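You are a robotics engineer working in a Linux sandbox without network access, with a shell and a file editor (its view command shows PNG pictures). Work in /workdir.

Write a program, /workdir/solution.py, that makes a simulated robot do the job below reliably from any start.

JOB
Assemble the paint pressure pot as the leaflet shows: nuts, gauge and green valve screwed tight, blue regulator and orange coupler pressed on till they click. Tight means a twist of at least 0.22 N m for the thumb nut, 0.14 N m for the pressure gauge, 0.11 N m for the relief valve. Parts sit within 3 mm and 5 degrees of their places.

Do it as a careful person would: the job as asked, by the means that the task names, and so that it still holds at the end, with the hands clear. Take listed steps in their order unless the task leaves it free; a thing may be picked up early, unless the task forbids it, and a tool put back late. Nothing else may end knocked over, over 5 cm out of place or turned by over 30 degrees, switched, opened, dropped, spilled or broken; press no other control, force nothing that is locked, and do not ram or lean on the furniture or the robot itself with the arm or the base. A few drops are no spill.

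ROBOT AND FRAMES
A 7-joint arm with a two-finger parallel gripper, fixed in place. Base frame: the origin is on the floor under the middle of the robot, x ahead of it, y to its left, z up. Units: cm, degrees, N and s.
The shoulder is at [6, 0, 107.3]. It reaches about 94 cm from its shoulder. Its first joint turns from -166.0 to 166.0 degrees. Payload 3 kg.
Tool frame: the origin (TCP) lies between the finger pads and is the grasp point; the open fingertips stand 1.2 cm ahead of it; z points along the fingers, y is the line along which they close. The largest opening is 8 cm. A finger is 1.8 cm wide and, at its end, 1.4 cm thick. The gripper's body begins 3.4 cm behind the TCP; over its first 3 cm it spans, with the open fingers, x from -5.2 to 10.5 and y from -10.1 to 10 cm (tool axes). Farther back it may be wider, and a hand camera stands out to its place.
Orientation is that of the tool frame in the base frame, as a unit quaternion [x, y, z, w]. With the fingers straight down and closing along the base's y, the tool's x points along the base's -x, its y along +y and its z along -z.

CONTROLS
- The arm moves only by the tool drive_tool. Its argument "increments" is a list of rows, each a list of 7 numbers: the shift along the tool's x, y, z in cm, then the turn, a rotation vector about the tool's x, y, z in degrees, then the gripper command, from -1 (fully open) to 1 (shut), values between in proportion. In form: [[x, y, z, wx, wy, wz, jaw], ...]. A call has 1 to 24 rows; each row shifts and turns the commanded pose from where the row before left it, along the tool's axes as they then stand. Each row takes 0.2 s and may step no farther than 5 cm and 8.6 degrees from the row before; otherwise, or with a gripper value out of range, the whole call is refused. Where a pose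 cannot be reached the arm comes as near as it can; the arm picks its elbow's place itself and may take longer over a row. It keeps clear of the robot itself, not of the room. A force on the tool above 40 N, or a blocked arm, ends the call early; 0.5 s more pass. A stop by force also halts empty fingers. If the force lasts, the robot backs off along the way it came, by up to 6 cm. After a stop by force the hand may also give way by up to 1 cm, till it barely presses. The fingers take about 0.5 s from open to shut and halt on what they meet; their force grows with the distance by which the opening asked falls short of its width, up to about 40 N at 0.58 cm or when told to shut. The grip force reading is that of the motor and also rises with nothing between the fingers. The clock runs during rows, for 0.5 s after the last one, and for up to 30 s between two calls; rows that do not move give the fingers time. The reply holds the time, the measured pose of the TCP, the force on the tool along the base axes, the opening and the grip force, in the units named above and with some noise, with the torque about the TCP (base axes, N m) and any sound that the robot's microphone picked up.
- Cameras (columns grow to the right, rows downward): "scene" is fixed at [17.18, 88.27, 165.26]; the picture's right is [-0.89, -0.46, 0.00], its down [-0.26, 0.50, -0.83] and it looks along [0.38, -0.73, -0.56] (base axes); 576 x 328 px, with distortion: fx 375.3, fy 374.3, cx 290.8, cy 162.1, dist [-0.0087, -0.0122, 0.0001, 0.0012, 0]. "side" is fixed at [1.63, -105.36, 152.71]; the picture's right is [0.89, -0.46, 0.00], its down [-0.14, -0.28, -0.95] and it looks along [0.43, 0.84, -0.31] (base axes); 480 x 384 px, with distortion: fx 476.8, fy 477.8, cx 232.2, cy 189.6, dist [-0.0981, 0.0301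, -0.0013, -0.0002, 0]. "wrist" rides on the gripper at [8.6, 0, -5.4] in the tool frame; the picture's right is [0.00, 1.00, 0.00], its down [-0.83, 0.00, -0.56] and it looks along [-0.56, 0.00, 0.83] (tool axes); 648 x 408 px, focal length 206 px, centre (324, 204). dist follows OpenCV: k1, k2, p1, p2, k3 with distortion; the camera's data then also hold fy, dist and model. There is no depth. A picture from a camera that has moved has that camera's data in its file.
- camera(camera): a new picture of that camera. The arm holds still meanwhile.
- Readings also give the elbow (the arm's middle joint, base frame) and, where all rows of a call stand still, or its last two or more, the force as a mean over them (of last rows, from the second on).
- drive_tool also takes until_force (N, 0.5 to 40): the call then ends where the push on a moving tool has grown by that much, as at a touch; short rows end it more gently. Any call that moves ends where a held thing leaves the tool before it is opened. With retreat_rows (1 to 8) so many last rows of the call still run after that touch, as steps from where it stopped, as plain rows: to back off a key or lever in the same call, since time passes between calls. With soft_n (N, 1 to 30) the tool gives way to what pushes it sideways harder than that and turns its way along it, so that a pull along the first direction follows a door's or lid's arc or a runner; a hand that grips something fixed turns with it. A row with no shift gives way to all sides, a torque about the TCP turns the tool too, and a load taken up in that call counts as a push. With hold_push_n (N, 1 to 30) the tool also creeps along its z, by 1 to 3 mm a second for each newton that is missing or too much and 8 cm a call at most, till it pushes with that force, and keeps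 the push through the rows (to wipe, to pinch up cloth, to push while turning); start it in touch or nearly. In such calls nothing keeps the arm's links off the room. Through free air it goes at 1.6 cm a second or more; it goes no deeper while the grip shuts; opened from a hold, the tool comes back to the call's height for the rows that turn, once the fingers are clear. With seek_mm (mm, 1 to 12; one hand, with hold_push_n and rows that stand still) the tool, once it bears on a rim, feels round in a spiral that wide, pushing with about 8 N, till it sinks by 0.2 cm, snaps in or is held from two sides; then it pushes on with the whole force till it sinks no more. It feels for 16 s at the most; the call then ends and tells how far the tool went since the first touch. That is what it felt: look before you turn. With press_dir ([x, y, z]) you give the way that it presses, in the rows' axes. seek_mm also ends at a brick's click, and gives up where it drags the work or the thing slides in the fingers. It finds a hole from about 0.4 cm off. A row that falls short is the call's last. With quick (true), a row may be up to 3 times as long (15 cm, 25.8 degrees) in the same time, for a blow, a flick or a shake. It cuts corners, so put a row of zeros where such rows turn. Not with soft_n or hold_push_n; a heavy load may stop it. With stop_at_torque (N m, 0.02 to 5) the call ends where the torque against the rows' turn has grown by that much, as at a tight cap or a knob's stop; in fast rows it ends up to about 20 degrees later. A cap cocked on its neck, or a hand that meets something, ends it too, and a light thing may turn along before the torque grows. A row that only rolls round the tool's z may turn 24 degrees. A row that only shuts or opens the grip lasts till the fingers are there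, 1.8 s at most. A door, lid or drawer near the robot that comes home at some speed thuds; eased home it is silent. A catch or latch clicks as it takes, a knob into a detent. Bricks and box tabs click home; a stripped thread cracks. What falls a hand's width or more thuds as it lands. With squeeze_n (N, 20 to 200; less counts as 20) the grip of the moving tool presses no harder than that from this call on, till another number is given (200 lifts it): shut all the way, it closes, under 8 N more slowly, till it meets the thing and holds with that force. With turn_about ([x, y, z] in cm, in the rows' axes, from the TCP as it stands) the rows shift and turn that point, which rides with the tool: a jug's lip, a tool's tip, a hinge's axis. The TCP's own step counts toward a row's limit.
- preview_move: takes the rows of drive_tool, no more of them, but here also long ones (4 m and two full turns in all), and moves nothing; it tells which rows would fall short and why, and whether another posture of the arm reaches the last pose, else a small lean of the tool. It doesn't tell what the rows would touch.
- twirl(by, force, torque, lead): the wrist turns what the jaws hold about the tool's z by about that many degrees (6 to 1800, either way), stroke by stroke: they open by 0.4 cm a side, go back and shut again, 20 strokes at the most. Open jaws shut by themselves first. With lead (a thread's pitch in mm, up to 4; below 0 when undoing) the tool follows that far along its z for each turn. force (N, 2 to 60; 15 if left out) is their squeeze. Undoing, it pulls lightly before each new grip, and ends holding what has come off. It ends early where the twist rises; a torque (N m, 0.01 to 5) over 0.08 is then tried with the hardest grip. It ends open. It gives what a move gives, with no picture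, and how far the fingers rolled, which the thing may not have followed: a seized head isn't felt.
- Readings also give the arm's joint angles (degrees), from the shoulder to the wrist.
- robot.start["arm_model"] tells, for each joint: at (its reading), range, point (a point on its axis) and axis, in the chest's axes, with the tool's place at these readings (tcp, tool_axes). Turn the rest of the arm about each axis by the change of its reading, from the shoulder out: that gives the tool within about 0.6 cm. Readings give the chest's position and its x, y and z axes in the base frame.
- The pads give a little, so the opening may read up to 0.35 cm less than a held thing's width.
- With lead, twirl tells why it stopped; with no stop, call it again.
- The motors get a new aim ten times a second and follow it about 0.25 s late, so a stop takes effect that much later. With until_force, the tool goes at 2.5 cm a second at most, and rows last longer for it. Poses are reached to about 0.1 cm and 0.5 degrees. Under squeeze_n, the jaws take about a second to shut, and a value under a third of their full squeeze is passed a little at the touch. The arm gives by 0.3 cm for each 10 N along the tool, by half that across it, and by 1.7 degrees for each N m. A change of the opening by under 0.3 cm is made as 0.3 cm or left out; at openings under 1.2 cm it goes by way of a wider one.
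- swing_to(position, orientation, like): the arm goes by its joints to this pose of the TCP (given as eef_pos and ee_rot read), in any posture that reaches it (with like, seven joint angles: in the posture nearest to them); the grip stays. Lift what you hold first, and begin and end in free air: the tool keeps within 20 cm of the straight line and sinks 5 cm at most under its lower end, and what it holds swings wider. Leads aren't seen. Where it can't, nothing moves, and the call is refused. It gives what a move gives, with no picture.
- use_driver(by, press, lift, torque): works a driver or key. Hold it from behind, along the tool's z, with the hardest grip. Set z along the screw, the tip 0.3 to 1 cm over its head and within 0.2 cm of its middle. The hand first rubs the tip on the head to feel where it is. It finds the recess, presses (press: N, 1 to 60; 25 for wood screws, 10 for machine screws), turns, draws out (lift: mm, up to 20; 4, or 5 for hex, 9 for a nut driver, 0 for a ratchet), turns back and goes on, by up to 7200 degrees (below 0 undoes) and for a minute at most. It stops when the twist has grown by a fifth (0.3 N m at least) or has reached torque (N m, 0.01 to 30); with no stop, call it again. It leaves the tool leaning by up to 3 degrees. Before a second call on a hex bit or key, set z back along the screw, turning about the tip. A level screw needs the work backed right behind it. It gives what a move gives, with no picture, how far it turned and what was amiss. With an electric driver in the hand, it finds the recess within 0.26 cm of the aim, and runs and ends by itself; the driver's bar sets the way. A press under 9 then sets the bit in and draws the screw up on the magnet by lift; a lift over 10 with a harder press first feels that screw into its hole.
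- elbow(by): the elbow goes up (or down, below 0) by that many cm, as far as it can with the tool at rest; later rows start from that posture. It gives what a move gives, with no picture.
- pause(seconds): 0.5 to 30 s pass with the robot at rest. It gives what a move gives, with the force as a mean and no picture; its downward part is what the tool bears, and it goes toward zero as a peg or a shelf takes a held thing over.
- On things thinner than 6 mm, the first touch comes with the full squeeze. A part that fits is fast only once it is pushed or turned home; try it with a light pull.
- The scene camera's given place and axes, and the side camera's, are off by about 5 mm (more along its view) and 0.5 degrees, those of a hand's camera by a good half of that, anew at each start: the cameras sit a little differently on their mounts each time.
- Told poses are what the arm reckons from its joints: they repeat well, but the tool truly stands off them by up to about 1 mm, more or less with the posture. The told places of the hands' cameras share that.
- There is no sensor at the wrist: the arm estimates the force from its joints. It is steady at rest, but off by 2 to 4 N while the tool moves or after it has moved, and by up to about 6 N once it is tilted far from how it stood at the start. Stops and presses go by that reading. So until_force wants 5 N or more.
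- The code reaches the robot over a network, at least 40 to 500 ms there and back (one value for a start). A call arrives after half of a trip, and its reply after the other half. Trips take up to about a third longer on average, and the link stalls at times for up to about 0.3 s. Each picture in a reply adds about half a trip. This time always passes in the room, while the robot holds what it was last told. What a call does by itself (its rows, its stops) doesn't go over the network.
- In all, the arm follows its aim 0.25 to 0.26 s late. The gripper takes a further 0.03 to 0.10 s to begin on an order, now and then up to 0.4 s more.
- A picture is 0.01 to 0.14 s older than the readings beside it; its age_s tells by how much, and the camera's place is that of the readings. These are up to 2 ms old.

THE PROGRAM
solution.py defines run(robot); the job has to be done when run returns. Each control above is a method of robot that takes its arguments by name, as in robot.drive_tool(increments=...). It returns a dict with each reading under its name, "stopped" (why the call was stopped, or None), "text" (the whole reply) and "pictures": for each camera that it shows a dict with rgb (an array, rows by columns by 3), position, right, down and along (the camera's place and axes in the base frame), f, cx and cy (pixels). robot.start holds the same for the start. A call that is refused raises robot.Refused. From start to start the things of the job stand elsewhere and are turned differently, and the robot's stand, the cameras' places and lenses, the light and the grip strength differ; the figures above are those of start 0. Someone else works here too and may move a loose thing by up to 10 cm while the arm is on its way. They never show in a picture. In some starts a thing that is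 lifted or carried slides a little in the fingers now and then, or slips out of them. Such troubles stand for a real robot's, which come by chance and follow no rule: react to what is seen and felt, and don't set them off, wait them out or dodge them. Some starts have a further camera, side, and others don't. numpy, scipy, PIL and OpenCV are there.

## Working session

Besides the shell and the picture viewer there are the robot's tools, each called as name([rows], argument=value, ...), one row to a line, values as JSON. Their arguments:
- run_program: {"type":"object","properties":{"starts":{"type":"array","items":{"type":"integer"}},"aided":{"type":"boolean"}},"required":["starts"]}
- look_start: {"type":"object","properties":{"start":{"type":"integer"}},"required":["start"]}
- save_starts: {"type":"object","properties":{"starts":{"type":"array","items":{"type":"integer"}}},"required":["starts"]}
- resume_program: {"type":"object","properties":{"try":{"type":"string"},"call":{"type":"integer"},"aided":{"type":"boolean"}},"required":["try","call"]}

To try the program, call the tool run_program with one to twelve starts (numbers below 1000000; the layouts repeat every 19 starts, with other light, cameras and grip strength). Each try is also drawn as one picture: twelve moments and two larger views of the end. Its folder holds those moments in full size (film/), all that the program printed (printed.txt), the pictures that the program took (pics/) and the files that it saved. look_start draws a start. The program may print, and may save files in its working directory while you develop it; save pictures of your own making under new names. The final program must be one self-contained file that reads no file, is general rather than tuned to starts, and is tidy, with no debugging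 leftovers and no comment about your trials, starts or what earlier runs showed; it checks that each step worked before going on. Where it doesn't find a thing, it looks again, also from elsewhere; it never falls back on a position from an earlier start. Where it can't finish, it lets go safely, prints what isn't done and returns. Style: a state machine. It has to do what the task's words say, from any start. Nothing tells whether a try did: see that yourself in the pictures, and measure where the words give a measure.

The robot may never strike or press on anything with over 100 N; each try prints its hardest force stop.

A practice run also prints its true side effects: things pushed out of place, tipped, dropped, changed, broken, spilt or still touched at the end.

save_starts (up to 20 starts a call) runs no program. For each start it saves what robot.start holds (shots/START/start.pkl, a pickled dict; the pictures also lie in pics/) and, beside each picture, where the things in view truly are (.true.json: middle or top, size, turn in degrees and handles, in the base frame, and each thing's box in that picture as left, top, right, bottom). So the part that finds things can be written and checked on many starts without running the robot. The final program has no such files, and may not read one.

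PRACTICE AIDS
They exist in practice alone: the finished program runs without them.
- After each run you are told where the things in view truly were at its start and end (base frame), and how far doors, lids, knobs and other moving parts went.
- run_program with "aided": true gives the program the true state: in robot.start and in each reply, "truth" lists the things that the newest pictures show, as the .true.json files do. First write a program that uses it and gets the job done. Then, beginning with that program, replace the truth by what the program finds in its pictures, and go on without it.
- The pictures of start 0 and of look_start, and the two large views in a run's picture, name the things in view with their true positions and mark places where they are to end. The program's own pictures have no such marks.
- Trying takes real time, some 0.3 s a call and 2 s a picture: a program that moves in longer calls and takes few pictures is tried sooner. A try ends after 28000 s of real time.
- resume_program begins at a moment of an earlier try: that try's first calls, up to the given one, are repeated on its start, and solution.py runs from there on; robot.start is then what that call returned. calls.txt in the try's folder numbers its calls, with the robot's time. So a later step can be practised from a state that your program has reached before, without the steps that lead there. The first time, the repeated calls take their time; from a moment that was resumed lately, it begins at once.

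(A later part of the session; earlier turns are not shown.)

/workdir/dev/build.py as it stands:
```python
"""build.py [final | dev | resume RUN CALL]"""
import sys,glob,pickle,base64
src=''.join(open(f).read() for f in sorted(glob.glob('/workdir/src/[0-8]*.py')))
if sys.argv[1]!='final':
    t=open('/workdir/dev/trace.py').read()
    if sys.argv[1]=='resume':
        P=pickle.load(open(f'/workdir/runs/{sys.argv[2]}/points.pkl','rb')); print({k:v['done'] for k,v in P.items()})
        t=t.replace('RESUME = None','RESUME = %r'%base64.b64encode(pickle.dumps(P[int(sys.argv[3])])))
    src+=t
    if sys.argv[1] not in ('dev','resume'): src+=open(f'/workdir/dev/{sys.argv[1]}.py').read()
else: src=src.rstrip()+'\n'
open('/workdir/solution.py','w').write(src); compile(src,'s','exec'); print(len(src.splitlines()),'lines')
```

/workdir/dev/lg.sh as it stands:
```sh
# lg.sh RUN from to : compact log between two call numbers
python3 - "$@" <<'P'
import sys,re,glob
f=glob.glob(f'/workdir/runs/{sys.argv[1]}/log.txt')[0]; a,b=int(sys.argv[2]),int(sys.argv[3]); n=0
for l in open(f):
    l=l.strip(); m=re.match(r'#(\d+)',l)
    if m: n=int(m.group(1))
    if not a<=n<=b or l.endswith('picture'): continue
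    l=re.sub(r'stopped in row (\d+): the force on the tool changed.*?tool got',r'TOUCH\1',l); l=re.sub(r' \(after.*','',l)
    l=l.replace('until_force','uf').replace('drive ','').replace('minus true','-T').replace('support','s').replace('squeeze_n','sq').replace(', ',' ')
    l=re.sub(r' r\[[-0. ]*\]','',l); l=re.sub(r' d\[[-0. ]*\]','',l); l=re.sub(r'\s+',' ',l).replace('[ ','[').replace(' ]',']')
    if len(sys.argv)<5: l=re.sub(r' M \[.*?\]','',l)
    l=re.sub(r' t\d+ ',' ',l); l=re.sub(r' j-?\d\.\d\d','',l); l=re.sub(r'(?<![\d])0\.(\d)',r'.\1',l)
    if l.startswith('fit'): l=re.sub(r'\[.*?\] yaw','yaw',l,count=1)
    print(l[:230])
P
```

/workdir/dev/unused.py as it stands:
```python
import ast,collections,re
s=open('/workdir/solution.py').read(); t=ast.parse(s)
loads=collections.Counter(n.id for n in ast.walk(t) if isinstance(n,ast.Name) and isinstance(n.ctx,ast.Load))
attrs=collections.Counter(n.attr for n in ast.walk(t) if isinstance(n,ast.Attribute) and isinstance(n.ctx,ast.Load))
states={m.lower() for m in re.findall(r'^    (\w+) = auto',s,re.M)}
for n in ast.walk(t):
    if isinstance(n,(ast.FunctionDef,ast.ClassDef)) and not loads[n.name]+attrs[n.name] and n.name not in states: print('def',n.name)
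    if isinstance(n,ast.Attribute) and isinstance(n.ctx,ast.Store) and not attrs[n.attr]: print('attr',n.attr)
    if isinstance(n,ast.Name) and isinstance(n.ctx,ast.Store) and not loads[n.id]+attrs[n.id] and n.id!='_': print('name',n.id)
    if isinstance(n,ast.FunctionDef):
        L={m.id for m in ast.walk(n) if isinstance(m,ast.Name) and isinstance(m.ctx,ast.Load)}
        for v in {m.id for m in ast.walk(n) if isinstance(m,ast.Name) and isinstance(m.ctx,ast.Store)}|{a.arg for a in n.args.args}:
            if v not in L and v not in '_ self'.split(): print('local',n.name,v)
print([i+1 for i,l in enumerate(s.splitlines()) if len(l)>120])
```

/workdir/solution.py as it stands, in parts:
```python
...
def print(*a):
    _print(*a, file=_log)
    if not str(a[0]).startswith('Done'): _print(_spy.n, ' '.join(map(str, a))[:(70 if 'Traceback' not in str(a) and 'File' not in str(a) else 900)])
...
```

run_program(starts=[203,208,210,204,201,206], aided=true)

```text
start 203: the program ran to its end; ended at 858 s after 454 calls; force stops 0; side effects: none; picture: runs/042_start203/film.png
truly, at the start (base frame, cm): lid gasket middle [65.3, 19.6, 98.7], turned -45.0 degrees; pot liner middle [47.4, 21.9, 102.3], turned -45.0 degrees; pot lid middle [17.3, 64.0, 99.9], turned -45.0 degrees; brass washer middle [-1.4, 53.0, 98.5], turned -45.0 degrees; brass washer middle [3.5, 48.1, 98.5], turned -45.0 degrees; brass washer middle [8.5, 43.1, 98.5], turned -45.0 degrees; pickup tube middle [54.1, 10.3, 104.8], turned -45.0 degrees; thumb nut middle [2.9, 57.2, 98.9], turned -45.0 degrees; thumb nut middle [7.9, 52.2, 98.9], turned -45.0 degrees; thumb nut middle [12.8, 47.3, 98.9], turned -45.0 degrees; pressure gauge middle [47.4, 4.9, 99.8], turned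 -45.0 degrees; relief valve middle [42.8, 9.5, 99.6], turned -45.0 degrees; air regulator middle [52.3, 0.0, 100.2], turned -45.0 degrees; hose coupler middle [38.5, 13.8, 99.4], turned -45.0 degrees; pressure pot body middle [31.1, 33.2, 103.6], turned -45.0 degrees; leaflet middle [47.5, 49.6, 115.4], turned -45.0 degrees
truly, at the end (base frame, cm): lid gasket middle [31.2, 33.3, 107.1], turned -31.0 degrees; pot liner middle [31.1, 33.2, 103.9], turned -45.0 degrees; pot lid middle [31.0, 33.1, 109.7], turned -45.0 degrees; brass washer middle [-1.4, 53.0, 98.5], turned -45.0 degrees; brass washer middle [3.5, 48.1, 98.5], turned -45.0 degrees; brass washer middle [8.5, 43.1, 98.5], turned -45.0 degrees; pickup tube middle [31.1, 33.1, 107.4], turned -60.0 degrees; thumb nut middle [2.9, 57.2, 98.9], turned -45.0 degrees; thumb nut middle [7.9, 52.2, 98.9], turned -45.0 degrees; thumb nut middle [12.8, 47.3, 98.9], turned -45.0 degrees; pressure gauge middle [29.8, 37.7, 112.2], turned 59.0 degrees; relief valve middle [27.7, 29.8, 112.0], turned 158.0 degrees; air regulator middle [52.3, 0.0, 100.2], turned -45.0 degrees; hose coupler middle [38.5, 13.8, 99.4], turned -45.0 degrees; pressure pot body middle [31.1, 33.2, 103.6], turned -45.0 degrees; leaflet middle [47.5, 49.6, 115.4], turned -45.0 degrees
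truly, parts that move: palm sander switch turns from 0 (shut) to 50 (open) degrees: -0 at the start, -0 to -0 on the way, -0 at the end
98 START_THREAD: the thread did not take
111 START_THREAD: the thread did not take
209 FALSE LEAN -6.0
252 INSERT: the tube does not go in
268 IN after calls 8
299 FALSE LEAN -11.0
301 FALSE AIM [-0.25  0.16  0.  ]
310 INSERT: the tube does not go in
324 IN after calls 6
354 FALSE LEAN -6.0
395 INSERT: the tube does not go in
411 IN after calls 8
441 FALSE AIM [0.3  0.05 0.  ]
449 IN after calls 8
454 The pot is assembled.
calls 454 t 858 cpu 22

start 208: the program ran to its end; ended at 831 s after 507 calls; force stops 0; side effects: none; picture: runs/042_start208/film.png
truly, at the start (base frame, cm): lid gasket middle [72.3, 19.6, 98.7], turned -45.0 degrees; pot liner middle [54.4, 21.9, 102.3], turned -45.0 degrees; pot lid middle [24.4, 64.0, 99.9], turned -45.0 degrees; brass washer middle [5.7, 53.0, 98.5], turned -45.0 degrees; brass washer middle [10.6, 48.1, 98.5], turned -45.0 degrees; brass washer middle [15.6, 43.1, 98.5], turned -45.0 degrees; pickup tube middle [61.2, 10.3, 104.8], turned -45.0 degrees; thumb nut middle [10.0, 57.2, 98.9], turned -45.0 degrees; thumb nut middle [15.0, 52.2, 98.9], turned -45.0 degrees; thumb nut middle [19.9, 47.3, 98.9], turned -45.0 degrees; pressure gauge middle [54.4, 4.9, 99.8], turned -45.0 degrees; relief valve middle [49.9, 9.5, 99.6], turned -45.0 degrees; air regulator middle [59.4, 0.0, 100.2], turned -45.0 degrees; hose coupler middle [45.6, 13.8, 99.4], turned -45.0 degrees; pressure pot body middle [38.2, 33.2, 103.6], turned -45.0 degrees; leaflet middle [54.6, 49.6, 115.4], turned -45.0 degrees
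truly, at the end (base frame, cm): lid gasket middle [38.2, 33.2, 107.1], turned -30.0 degrees; pot liner middle [38.1, 33.2, 103.9], turned -45.0 degrees; pot lid middle [38.2, 33.2, 109.7], turned -46.0 degrees; brass washer middle [5.7, 53.0, 98.5], turned -45.0 degrees; brass washer middle [10.6, 48.1, 98.5], turned -45.0 degrees; brass washer middle [15.6, 43.1, 98.5], turned -45.0 degrees; pickup tube middle [38.2, 33.3, 107.4], turned 75.0 degrees; thumb nut middle [10.0, 57.2, 98.9], turned -45.0 degrees; thumb nut middle [15.0, 52.2, 98.9], turned -45.0 degrees; thumb nut middle [19.9, 47.3, 98.9], turned -45.0 degrees; pressure gauge middle [37.0, 37.8, 112.2], turned 119.0 degrees; relief valve middle [34.8, 29.9, 112.0], turned 142.0 degrees; air regulator middle [59.4, 0.0, 100.2], turned -45.0 degrees; hose coupler middle [45.6, 13.8, 99.4], turned -45.0 degrees; pressure pot body middle [38.2, 33.2, 103.6], turned -45.0 degrees; leaflet middle [54.6, 49.6, 115.4], turned -45.0 degrees
truly, parts that move: palm sander switch turns from 0 (shut) to 50 (open) degrees: -0 at the start, -0 to -0 on the way, -0 at the end
182 FALSE LEAN 3.0
217 INSERT: the tube does not go in
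233 IN after calls 8
264 FALSE LEAN 6.0
266 FALSE AIM [ 0.14 -0.26  0.  ]
303 INSERT: the tube does not go in
349 IN after calls 38
377 FALSE LEAN -6.0
408 INSERT: the tube does not go in
423 IN after calls 7
452 GRASP: the tube did not come up with the hand
472 FALSE AIM [0.18 0.24 0.  ]
502 IN after calls 30
507 The pot is assembled.
calls 507 t 831 cpu 23

start 210: the program ran to its end; ended at 777 s after 427 calls; force stops 0; side effects: none; picture: runs/042_start210/film.png
truly, at the start (base frame, cm): lid gasket middle [75.0, -22.3, 98.7], turned -90.0 degrees; pot liner middle [64.0, -8.0, 102.3], turned -90.0 degrees; pot lid middle [72.5, 43.0, 99.9], turned -90.0 degrees; brass washer middle [51.5, 48.5, 98.5], turned -90.0 degrees; brass washer middle [51.5, 41.5, 98.5], turned -90.0 degrees; brass washer middle [51.5, 34.5, 98.5], turned -90.0 degrees; pickup tube middle [60.5, -21.0, 104.8], turned -90.0 degrees; thumb nut middle [57.5, 48.3, 98.9], turned -90.0 degrees; thumb nut middle [57.5, 41.3, 98.9], turned -90.0 degrees; thumb nut middle [57.5, 34.3, 98.9], turned -90.0 degrees; pressure gauge middle [52.0, -20.0, 99.8], turned -90.0 degrees; relief valve middle [52.0, -13.5, 99.6], turned -90.0 degrees; air regulator middle [52.0, -27.0, 100.2], turned -90.0 degrees; hose coupler middle [52.0, -7.5, 99.4], turned -90.0 degrees
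truly, at the end (base frame, cm): lid gasket middle [60.6, 11.6, 107.1], turned -75.0 degrees; pot liner middle [60.4, 11.4, 103.9], turned -90.0 degrees; pot lid middle [60.5, 11.6, 109.7], turned -89.0 degrees; brass washer middle [51.5, 48.5, 98.5], turned -90.0 degrees; brass washer middle [51.5, 41.5, 98.5], turned -90.0 degrees; brass washer middle [51.5, 34.5, 98.5], turned -90.0 degrees; pickup tube middle [60.5, 11.7, 107.4], turned -59.0 degrees; thumb nut middle [57.5, 48.3, 98.9], turned -90.0 degrees; thumb nut middle [57.5, 41.3, 98.9], turned -90.0 degrees; thumb nut middle [57.5, 34.3, 98.9], turned -90.0 degrees; pressure gauge middle [62.8, 15.7, 112.2], turned 90.0 degrees; relief valve middle [55.8, 11.6, 112.0], turned 37.0 degrees; air regulator middle [52.0, -27.0, 100.2], turned -90.0 degrees; hose coupler middle [52.0, -7.5, 99.4], turned -90.0 degrees
truly, parts that move: palm sander switch turns from 0 (shut) to 50 (open) degrees: -0 at the start, -0 to -0 on the way, -0 at the end
184 FALSE LEAN -1.5
192 IN after calls 6
224 FALSE LEAN 3.0
226 FALSE AIM [ 0.25 -0.17  0.  ]
259 INSERT: the tube does not go in
273 IN after calls 6
302 FALSE LEAN 3.0
344 INSERT: the tube does not go in
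358 IN after calls 6
388 FALSE AIM [-0.22  0.21  0.  ]
407 INSERT: the tube does not go in
422 IN after calls 7
427 The pot is assembled.
calls 427 t 777 cpu 22

start 204: the program ran to its end; ended at 714 s after 387 calls; force stops 0; side effects: none; picture: runs/042_start204/film.png
truly, at the start (base frame, cm): lid gasket middle [75.9, 23.2, 98.7], turned -45.0 degrees; pot liner middle [58.0, 25.5, 102.3], turned -45.0 degrees; pot lid middle [27.9, 67.5, 99.9], turned -45.0 degrees; brass washer middle [9.2, 56.6, 98.5], turned -45.0 degrees; brass washer middle [14.1, 51.6, 98.5], turned -45.0 degrees; brass washer middle [19.1, 46.7, 98.5], turned -45.0 degrees; pickup tube middle [64.7, 13.8, 104.8], turned -45.0 degrees; thumb nut middle [13.5, 60.7, 98.9], turned -45.0 degrees; thumb nut middle [18.5, 55.8, 98.9], turned -45.0 degrees; thumb nut middle [23.4, 50.8, 98.9], turned -45.0 degrees; pressure gauge middle [58.0, 8.5, 99.8], turned -45.0 degrees; relief valve middle [53.4, 13.1, 99.6], turned -45.0 degrees; air regulator middle [62.9, 3.6, 100.2], turned -45.0 degrees; hose coupler middle [49.1, 17.3, 99.4], turned -45.0 degrees; pressure pot body middle [41.7, 36.8, 103.6], turned -45.0 degrees
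truly, at the end (base frame, cm): lid gasket middle [41.8, 36.7, 107.1], turned -29.0 degrees; pot liner middle [41.8, 36.8, 103.9], turned -45.0 degrees; pot lid middle [41.8, 36.8, 109.7], turned -45.0 degrees; brass washer middle [9.2, 56.6, 98.5], turned -45.0 degrees; brass washer middle [14.1, 51.6, 98.5], turned -45.0 degrees; brass washer middle [19.1, 46.7, 98.5], turned -45.0 degrees; pickup tube middle [41.8, 36.8, 107.4], turned -61.0 degrees; thumb nut middle [13.5, 60.7, 98.9], turned -45.0 degrees; thumb nut middle [18.5, 55.8, 98.9], turned -45.0 degrees; thumb nut middle [23.4, 50.8, 98.9], turned -45.0 degrees; pressure gauge middle [40.6, 41.4, 112.2], turned 45.0 degrees; relief valve middle [38.4, 33.5, 112.0], turned 136.0 degrees; air regulator middle [62.9, 3.6, 100.2], turned -45.0 degrees; hose coupler middle [49.1, 17.3, 99.4], turned -45.0 degrees; pressure pot body middle [41.7, 36.8, 103.6], turned -45.0 degrees
truly, parts that move: palm sander switch turns from 0 (shut) to 50 (open) degrees: -0 at the start, -0 to -0 on the way, -0 at the end
177 FALSE LEAN -11.0
188 INSERT: the tube does not go in
202 IN after calls 6
232 FALSE LEAN 1.5
234 FALSE AIM [ 0.28 -0.11  0.  ]
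268 INSERT: the tube does not go in
282 IN after calls 6
310 FALSE LEAN -1.5
321 IN after calls 8
353 FALSE AIM [ 0.15 -0.26  0.  ]
382 IN after calls 29
387 The pot is assembled.
calls 387 t 714 cpu 21

start 201: the program ran to its end; ended at 950 s after 533 calls; force stops 0; side effects: none; picture: runs/042_start201/film.png
truly, at the start (base frame, cm): lid gasket middle [72.3, 19.6, 98.7], turned -45.0 degrees; pot liner middle [54.4, 21.9, 102.3], turned -45.0 degrees; pot lid middle [24.4, 64.0, 99.9], turned -45.0 degrees; brass washer middle [5.7, 53.0, 98.5], turned -45.0 degrees; brass washer middle [10.6, 48.1, 98.5], turned -45.0 degrees; brass washer middle [15.6, 43.1, 98.5], turned -45.0 degrees; pickup tube middle [61.2, 10.3, 104.8], turned -45.0 degrees; thumb nut middle [10.0, 57.2, 98.9], turned -45.0 degrees; thumb nut middle [15.0, 52.2, 98.9], turned -45.0 degrees; thumb nut middle [19.9, 47.3, 98.9], turned -45.0 degrees; pressure gauge middle [54.4, 4.9, 99.8], turned -45.0 degrees; relief valve middle [49.9, 9.5, 99.6], turned -45.0 degrees; air regulator middle [59.4, 0.0, 100.2], turned -45.0 degrees; hose coupler middle [45.6, 13.8, 99.4], turned -45.0 degrees; pressure pot body middle [38.2, 33.2, 103.6], turned -45.0 degrees
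truly, at the end (base frame, cm): lid gasket middle [38.5, 33.2, 107.1], turned -30.0 degrees; pot liner middle [38.4, 33.2, 103.9], turned -47.0 degrees; pot lid middle [38.4, 33.1, 109.7], turned -46.0 degrees; brass washer middle [5.7, 53.0, 98.5], turned -45.0 degrees; brass washer middle [10.6, 48.1, 98.5], turned -45.0 degrees; brass washer middle [15.6, 43.1, 98.5], turned -45.0 degrees; pickup tube middle [38.4, 33.1, 107.4], turned -176.0 degrees; thumb nut middle [10.0, 57.2, 98.9], turned -45.0 degrees; thumb nut middle [15.0, 52.2, 98.9], turned -45.0 degrees; thumb nut middle [19.9, 47.3, 98.9], turned -45.0 degrees; pressure gauge middle [37.3, 37.7, 112.2], turned 46.0 degrees; relief valve middle [35.0, 29.9, 112.0], turned -180.0 degrees; air regulator middle [59.4, 0.0, 100.2], turned -45.0 degrees; hose coupler middle [45.6, 13.8, 99.4], turned -45.0 degrees; pressure pot body middle [38.3, 33.2, 103.6], turned -46.0 degrees
truly, parts that move: palm sander switch turns from 0 (shut) to 50 (open) degrees: -0 at the start, -0 to -0 on the way, -0 at the end
111 GRASP: the valve did not come up with the hand
217 FALSE LEAN -6.0
256 INSERT: the tube does not go in
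271 IN after calls 7
301 FALSE LEAN 6.0
303 FALSE AIM [ 0.26 -0.14  0.  ]
336 INSERT: the tube does not go in
352 IN after calls 8
380 FALSE LEAN -6.0
381 CARRY: stopped in row 5: the held thing left the tool; the commanded p
401 FALSE LEAN 11.0
428 INSERT: the tube does not go in
442 IN after calls 6
475 FALSE AIM [0.22 0.2  0.  ]
512 INSERT: the tube does not go in
528 IN after calls 8
533 The pot is assembled.
calls 533 t 950 cpu 26

start 206: the program ran to its end; ended at 769 s after 444 calls; force stops 0; side effects: none; picture: runs/042_start206/film.png
truly, at the start (base frame, cm): lid gasket middle [72.3, 19.6, 98.7], turned -45.0 degrees; pot liner middle [54.4, 21.9, 102.3], turned -45.0 degrees; pot lid middle [24.4, 64.0, 99.9], turned -45.0 degrees; brass washer middle [5.7, 53.0, 98.5], turned -45.0 degrees; brass washer middle [10.6, 48.1, 98.5], turned -45.0 degrees; brass washer middle [15.6, 43.1, 98.5], turned -45.0 degrees; pickup tube middle [61.2, 10.3, 104.8], turned -45.0 degrees; thumb nut middle [10.0, 57.2, 98.9], turned -45.0 degrees; thumb nut middle [15.0, 52.2, 98.9], turned -45.0 degrees; thumb nut middle [19.9, 47.3, 98.9], turned -45.0 degrees; pressure gauge middle [54.4, 4.9, 99.8], turned -45.0 degrees; relief valve middle [49.9, 9.5, 99.6], turned -45.0 degrees; air regulator middle [59.4, 0.0, 100.2], turned -45.0 degrees; hose coupler middle [45.6, 13.8, 99.4], turned -45.0 degrees; pressure pot body middle [38.2, 33.2, 103.6], turned -45.0 degrees; leaflet middle [54.6, 49.6, 115.4], turned -45.0 degrees
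truly, at the end (base frame, cm): pot liner middle [38.1, 33.1, 103.9], turned -45.0 degrees; pot lid middle [38.2, 33.2, 109.7], turned -46.0 degrees; brass washer middle [5.7, 53.0, 98.5], turned -45.0 degrees; brass washer middle [10.6, 48.1, 98.5], turned -45.0 degrees; brass washer middle [15.6, 43.1, 98.5], turned -45.0 degrees; pickup tube middle [38.2, 33.1, 107.4], turned 0.0 degrees; thumb nut middle [10.0, 57.2, 98.9], turned -45.0 degrees; thumb nut middle [15.0, 52.2, 98.9], turned -45.0 degrees; thumb nut middle [19.9, 47.3, 98.9], turned -45.0 degrees; pressure gauge middle [37.0, 37.7, 112.2], turned 119.0 degrees; relief valve middle [34.8, 29.9, 112.0], turned 143.0 degrees; air regulator middle [59.4, 0.0, 100.2], turned -45.0 degrees; hose coupler middle [45.6, 13.8, 99.4], turned -45.0 degrees; pressure pot body middle [38.2, 33.2, 103.6], turned -45.0 degrees; leaflet middle [54.6, 49.6, 115.4], turned -45.0 degrees; pressure pot work board middle [44.9, 40.0, 97.0], turned -45.0 degrees
truly, parts that move: palm sander switch turns from 0 (shut) to 50 (open) degrees: -0 at the start, -0 to -0 on the way, -0 at the end
184 FALSE LEAN -6.0
227 INSERT: the tube does not go in
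241 IN after calls 6
269 FALSE LEAN -6.0
271 FALSE AIM [-0.24  0.18  0.  ]
306 INSERT: the tube does not go in
322 IN after calls 8
350 FALSE LEAN 11.0
361 INSERT: the tube does not go in
377 IN after calls 8
407 FALSE AIM [0.06 0.29 0.  ]
439 IN after calls 32
444 The pot is assembled.
calls 444 t 769 cpu 22
```

```bash
cd /workdir && bash dev/lg.sh 042_start203 80 130
```

```text
fit LID yaw 44.9 tilt .2 moved [.06 .08 .03] s .90 count 221
fit LID yaw 44.9 tilt .2 moved [.06 .08 .03] s .90 count 221
fit LID yaw 44.9 tilt .3 moved [.06 .08 -.86] s .90 count 220
seated True seat | -T [.01 -.11 -.05] yaw -.3 true tilt 0
fit CLOSED_LID yaw 44.8 tilt .0 moved [.06 .07 .02] s .89 count 216
Done: lid on red hole over the pin.
== choose green relief valve screwed tight
== approach green relief valve screwed tight
#81 n14 d[-9.03 -24.44 5.66] r[0. 0. 37.] -> [43.02 9.48 110.38] F [.2 -1.3 -.1] gap 3.84 J7 46.6
part True [42.79 9.49 97.58] yaw 45.1 tilt .0 | -T [-.01 -.01 -.08] yaw .0 true tilt 0
GRIP detours 0 opening 3.9 slant 0 way [0. 0. 1.]
== grasp green relief valve screwed tight
#83 n3 d[.21 -.05 4.99] -> [42.78 9.48 105.42] F [.0 .3 .3] gap 3.84 J7 48.2
part True [42.78 9.54 97.58] yaw 45.1 tilt .0 | -T [-.02 .04 -.08] yaw .0 true tilt 0
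#85 n7 d[.04 .07 3.44] uf=7 -> [42.81 9.51 101.97] F [-.9 .3 .2] gap 3.84 J7 47.6
#86 n4 d[.04 .02 .59] uf=7 -> [42.72 9.59 101.39] F [-.5 .4 .5] gap 3.84 J7 47.4
#87 n1 sq=30 -> [42.72 9.59 101.35] F [-.6 .2 .7] gap 2.42 J7 47.4
#88 n8 d[-.01 -.02 -4.] uf=13 -> [42.72 9.56 105.35] F [-.3 -.2 -1.6] gap 2.42 J7 47.5
== carry green relief valve screwed tight
#89 n24 d[-5.5 13.26 -12.06] r[-0. -0. -154.] -> [31.13 25.81 117.54] F [.1 -.3 -.8] gap 2.42 J7 -64.5
#90 n8 d[-4.44 -2.56 1.53] r[0. -0. -41.] -> [28.06 29.98 116.0] F [.1 .7 .1] gap 2.42 J7 -93.7
held True change [.08 .02 .08] [-.2 -.18 -0.] [28.06 30.03 112.28] yaw -120.5 tilt .2 | -T [.17 .03 .02] yaw .0 true tilt 1
fit CLOSED_LID yaw 44.8 tilt .0 moved [-.02 .01 -.01] s .97 count 200
== insert green relief valve screwed tight
#92 n2 d[-.16 .07 .5] uf=7 -> [27.91 29.95 115.49] F [.4 .9 .8] gap 2.42 J7 -93.8
#93 n1 d[-.02 .04 .27] uf=7 -> [27.89 29.91 115.19] F [.3 .7 1.1] gap 2.42 J7 -93.6
#94 n14 d[.01 -0. 1.32] uf=5 -> [27.94 29.89 114.09] F [-.7 .5 4.4] gap 2.35 J7 -93.5
#95 n4 d[0. -0. .39] uf=5 -> [27.94 29.9 114.09] F [-.5 .9 2.0] gap 2.35 J7 -93.5 TOUCH3
== start_thread green relief valve screwed tight
#96 n24 d[-.07 -.04 .13] r[0. -0. 184.] stop_at_torque=.4 -> [27.82 29.92 114.01] F [-.5 -.2 -.2] gap 2.35 J7 66.1
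#97 n2 d[-.01 -0. 0.] r[0. -0. 16.] stop_at_torque=.4 -> [27.81 29.92 114.01] F [-.4 1.8 -.5] gap 2.35 J7 80.1
#98 n6 d[-0. -0. -.6] uf=7 -> [27.84 29.89 114.45] F [.6 .1 -6.8] gap 2.35 J7 80.3
START_THREAD: the thread did not take
== recover green relief valve screwed tight
#99 n3 -> [27.84 29.9 114.44] F [.1 .0 -6.6] gap 2.35 J7 80.3
#100 n3 d[-0. -.01 -1.43] uf=13 -> [27.86 29.88 116.07] F [1.3 -.1 -6.8] gap 2.35 J7 80.1
== carry green relief valve screwed tight
#101 n24 d[-.02 -.01 .2] r[-0. -0. -192.] -> [27.82 29.87 115.81] F [.0 .8 -5.9] gap 2.35 J7 -86.0
#102 n2 d[0. -0. .01] r[0. 0. -8.] -> [27.9 29.9 116.0] F [-.5 .5 -.5] gap 2.35 J7 -93.3
held True change [-.04 -.04 -.07] [-1.04 -.63 -.01] [27.92 29.92 112.2] yaw -120.5 tilt .8 | -T [.14 .01 .03] yaw .0 true tilt 1
fit CLOSED_LID yaw 45.1 tilt .0 moved [-.24 -.1 -.01] s .98 count 192
== insert green relief valve screwed tight
#104 n2 d[-.27 .06 .42] r[-0. 1. -1.] uf=7 -> [27.56 29.86 115.52] F [-.1 .4 .8] gap 2.35 J7 -93.3
#105 n1 d[.08 .02 .25] uf=7 -> [27.69 29.86 115.22] F [-.5 .0 .6] gap 2.35 J7 -93.3
#106 n1 d[-.05 .02 .2] uf=7 -> [27.66 29.75 114.91] F [-.1 .2 .1] gap 2.35 J7 -93.8
#107 n1 d[-.02 -.09 .14] uf=7 -> [27.61 29.83 114.79] F [-.4 .0 .2] gap 2.35 J7 -93.4
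#108 n9 d[-.02 .01 .87] uf=5 -> [27.78 29.82 114.13] F [3.6 .8 1.2] gap 2.33 J7 -93.5 TOUCH9
== start_thread green relief valve screwed tight
#109 n24 d[-.01 -.13 .13] r[-3. 1. 184.] stop_at_torque=.4 -> [27.8 29.92 114.07] F [-.8 .9 .4] gap 2.33 J7 65.8
#110 n2 d[-0. -.01 0.] r[-0. 0. 16.] stop_at_torque=.4 -> [27.8 29.91 114.06] F [-.9 3.4 .3] gap 2.33 J7 80.2
#111 n6 d[.01 -.01 -.6] uf=7 -> [27.74 29.91 114.48] F [.2 1.5 -6.5] gap 2.33 J7 80.2
START_THREAD: the thread did not take
== recover green relief valve screwed tight
#112 n3 -> [27.73 29.91 114.48] F [.3 1.4 -6.5] gap 2.33 J7 80.2
#113 n3 d[.02 -.02 -1.44] uf=13 -> [27.78 29.88 116.1] F [.0 .3 -6.5] gap 2.33 J7 80.0
== carry green relief valve screwed tight
#114 n24 d[.04 .07 .17] r[1. -1. -192.] -> [27.62 29.82 115.9] F [1.1 2.5 -7.0] gap 2.35 J7 -86.4
#115 n2 d[-.01 0. .01] r[0. 0. -8.] -> [27.59 29.84 116.03] F [.0 .4 -1.0] gap 2.33 J7 -92.8
held True change [-.02 -.02 -.07] [-.38 -.5 0.] [27.68 29.83 112.22] yaw -119.8 tilt .0 | -T [.19 -.07 -.04] yaw .0 true tilt 1
fit CLOSED_LID yaw 45.6 tilt .0 moved [.11 .04 0.] s .99 count 202
== insert green relief valve screwed tight
#117 n1 d[.13 -.01 .45] uf=7 -> [27.74 29.86 115.58] F [-.5 .8 .3] gap 2.33 J7 -92.9
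#118 n1 d[.01 .01 .23] r[0. 0. -1.] uf=7 -> [27.73 29.89 115.37] F [-.1 1.1 .8] gap 2.33 J7 -93.6
#119 n1 d[.02 .05 .27] uf=7 -> [27.82 29.76 114.98] F [.1 1.0 .3] gap 2.33 J7 -93.3
#120 n1 d[-.07 -.09 .13] uf=7 -> [27.73 29.9 114.78] F [.0 1.2 .3] gap 2.33 J7 -93.2
#121 n8 d[-.03 .01 .78] uf=5 -> [27.77 29.86 114.22] F [1.2 .6 1.1] gap 2.33 J7 -93.7 TOUCH8
== start_thread green relief valve screwed tight
#122 n24 d[.06 -.12 .11] r[-3. 0. 92.] stop_at_torque=.4 -> [27.83 29.95 114.18] F [-3.8 -5.3 1.4] gap 2.33 J7 -15.8
#123 n24 d[.07 -.12 .03] r[-3. 0. 96.] stop_at_torque=.4 -> [27.82 30.0 114.15] F [-6.3 4.9 2.5] gap 2.33 J7 67.7
#124 n3 d[.01 -.02 0.] r[-0. 0. 12.] stop_at_torque=.4 -> [27.82 29.99 114.14] F [-5.4 2.0 1.6] gap 2.33 J7 79.0
#125 n6 d[.02 -0. -.6] uf=7 -> [27.96 29.84 114.45] F [-.9 1.5 -6.0] gap 2.33 J7 78.7
#126 n1 d[.17 .1 .32] -> [27.92 29.97 114.28] F [-.1 .3 -3.9] gap 2.33 J7 79.3
== screw green relief valve screwed tight
#127 n1 sq=200 -> [27.9 29.96 114.23] F [.4 .4 .8] gap 3.84 J7 79.3
#128 n12 r[0. 0. -270.] -> [27.92 30.01 114.37] F [.0 -.9 -.6] gap 3.84 J7 -154.1
#129 n1 d[-.02 -.17 .37] r[-2. -0. 0.] -> [27.79 30.01 114.02] F [-.3 -.7 .1] gap 3.84 J7 -153.3
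#130 n1 sq=20 -> [27.81 30.0 114.03] F [2.4 -3.8 .1] gap 2.35 J7 -153.3
```

```bash
cd /workdir && grep -c "thread did not take" runs/*/printed.txt | grep -v ':0'; echo; bash dev/lg.sh 042_start210 386 410
```

```text
runs/019_start61/printed.txt:2
runs/037_start208/printed.txt:1
runs/040_start200/printed.txt:4
runs/042_start203/printed.txt:2

#386 n12 d[.01 -.01 -5.7] uf=13 -> [60.36 -21.04 116.43] F [-2.6 1.1 -4.2] gap 2.17 J7 80.3
== carry pickup tube through the lid
#387 n24 d[16.52 19.89 -10.41] r[0. -0. -133.] -> [60.43 11.64 126.85] F [-1.1 1.5 -2.6] gap 2.17 J7 -18.2
held True change [-.03 .05 .03] [-.17 -.37 0.] [60.33 11.64 113.56] yaw 135.1 tilt .5 | -T [.07 -.01 -.01] yaw .0 true tilt 0
fit CLOSED_LID yaw .4 tilt .0 moved [0. -.05 .01] s .94 count 238
FALSE AIM [-.22 .21 0.]
== insert pickup tube through the lid
#389 n2 d[.1 .32 .46] r[1. -0. -0.] uf=7 -> [60.25 11.86 126.4] F [-2.5 1.6 -.3] gap 2.17 J7 -18.3
#390 n1 d[.06 .02 .24] uf=7 -> [60.15 11.86 126.18] F [.9 2.0 .3] gap 2.17 J7 -18.2
#391 n14 d[-0. .01 1.37] uf=5 -> [60.1 11.86 125.27] F [-1.7 1.5 -.7] gap 2.13 J7 -18.2 TOUCH13
#392 n1 d[-0. -.01 -.5] -> [60.09 11.86 125.74] F [-.9 -.4 -3.3] gap 2.13 J7 -18.2
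#393 n1 d[-.06 -.05 -0.] -> [60.22 11.79 125.8] F [-2.3 .4 -3.4] gap 2.13 J7 -18.3
#394 n1 d[-0. .05 -0.] -> [60.22 11.9 125.79] F [-2.4 .2 -3.9] gap 2.13 J7 -18.2
#395 n1 d[.04 -.03 0.] -> [60.24 11.77 125.75] F [-2.1 1.2 -1.7] gap 2.13 J7 -18.3
#396 n1 d[0. .07 -0.] -> [60.12 11.86 125.76] F [-.5 1.2 -.9] gap 2.13 J7 -18.2
#397 n1 d[-.04 -.04 0.] -> [60.2 11.89 125.74] F [-2.1 2.3 -1.1] gap 2.13 J7 -18.2
#398 n13 d[-.01 .01 1.3] uf=5 -> [60.2 11.89 125.26] F [-1.9 .2 1.7] gap 2.13 J7 -18.2 TOUCH8
#399 n1 d[0. -0. -.51] -> [60.22 11.92 125.76] F [.4 .7 -2.2] gap 2.13 J7 -18.2
#400 n1 d[-.13 -.15 0.] -> [60.39 11.84 125.75] F [-2.5 .9 -3.5] gap 2.13 J7 -18.3
#401 n1 d[-.05 -.03 0.] -> [60.38 11.84 125.74] F [-2.6 .9 -3.5] gap 2.13 J7 -18.3
#402 n1 d[-.06 -.03 -0.] -> [60.49 11.75 125.76] F [-1.9 1.6 -2.4] gap 2.13 J7 -18.4
#403 n1 d[-.02 .08 -0.] -> [60.46 11.88 125.79] F [-2.6 1.2 -.2] gap 2.13 J7 -18.3
#404 n13 d[-.01 .01 1.3] uf=5 -> [60.51 11.91 124.51] F [-1.4 1.2 .3] gap 2.13 J7 -18.3
#405 n24 d[-.06 .08 9.46] uf=7 -> [60.51 11.74 116.42] F [-2.9 -1.4 -1.0] gap 1.94 J7 -18.3 TOUCH23
#406 n7 d[-0. .03 2.56] uf=7 -> [60.44 11.69 114.94] F [-2.9 1.2 .7] gap 1.94 J7 -18.3 TOUCH6
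#407 n11 d[-0. .01 1.08] uf=5 -> [60.46 11.69 114.9] F [-2.5 .8 .7] gap 1.94 J7 -18.3 TOUCH3
INSERT: the tube does not go in
== recover pickup tube through the lid
#408 n3 -> [60.47 11.7 114.9] F [-5.2 -1.4 1.2] gap 1.94 J7 -18.2
#409 n24 d[.01 -.12 -11.91] uf=13 -> [60.6 11.69 126.9] F [-1.8 2.3 -3.3] gap 1.94 J7 -18.5
== carry pickup tube through the lid
#410 n5 d[.25 .05 -8.91] r[0. -0. -30.] -> [60.35 11.61 135.8] F [-1.1 2.2 .5] gap 1.94 J7 -48.3
```

```bash
cd /workdir && python3 dev/build.py final && python3 dev/unused.py; awk 'length>120{print FILENAME": "FNR}' solution.py; grep -n -i -E "truth|pickle|open\(|debug|trial|start[0-9]|practice|run 0|TODO" solution.py | head -20; python3 -c "import solution; print('ok')"; cp solution.py dev/final_043.py; cp -r src src_043; sed -n 1,40p solution.py
```

```text
2031 lines
def __init__
def __init__
def __init__
def __init__
def __init__
def __init__
def __init__
def __init__
def __init__
[]
1067:    def open(self, gap):
1073:        self.open(float(np.clip(self.gap + PLAY * (self.jaw == 1), least, 8)))
1830:            arm.open(self.kind.opening)
1843:        arm.open(kind.opening)
1886:        arm.open(self.kind.opening)
1907:        arm.open(self.kind.opening)
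ok
"""Assemble the paint pressure pot, guided by the wrist camera and by touch.

Every part is modelled as a few coloured cylinders. Those models are fitted to the edges in the
pictures (on the board, in the hand and on the pot) and also keep the hand clear of obstacles.
Units are cm, degrees and N; a pose is a 4 x 4 matrix.
"""
import itertools
import math
from collections import Counter, namedtuple
from dataclasses import dataclass
from enum import Enum, auto

import cv2
import numpy as np
from scipy.spatial.transform import Rotation

UP = np.array([0.0, 0.0, 1.0])
DOWN = np.diag([-1.0, 1.0, -1.0])   # tool axes with the fingers straight down


# ---------------------------------------------------------------- poses

def rotation(vector):
    """Rotation matrix for a rotation vector in degrees."""
    return cv2.Rodrigues(np.radians(np.asarray(vector, float)))[0]


def rotation_vector(matrix):
    return Rotation.from_matrix(matrix).as_rotvec(degrees=True)


def pose(position=(0, 0, 0), axes=None):
    result = np.eye(4)
    result[:3, 3] = position
    if axes is not None:
        result[:3, :3] = axes
    return result


def spin(angle):
```

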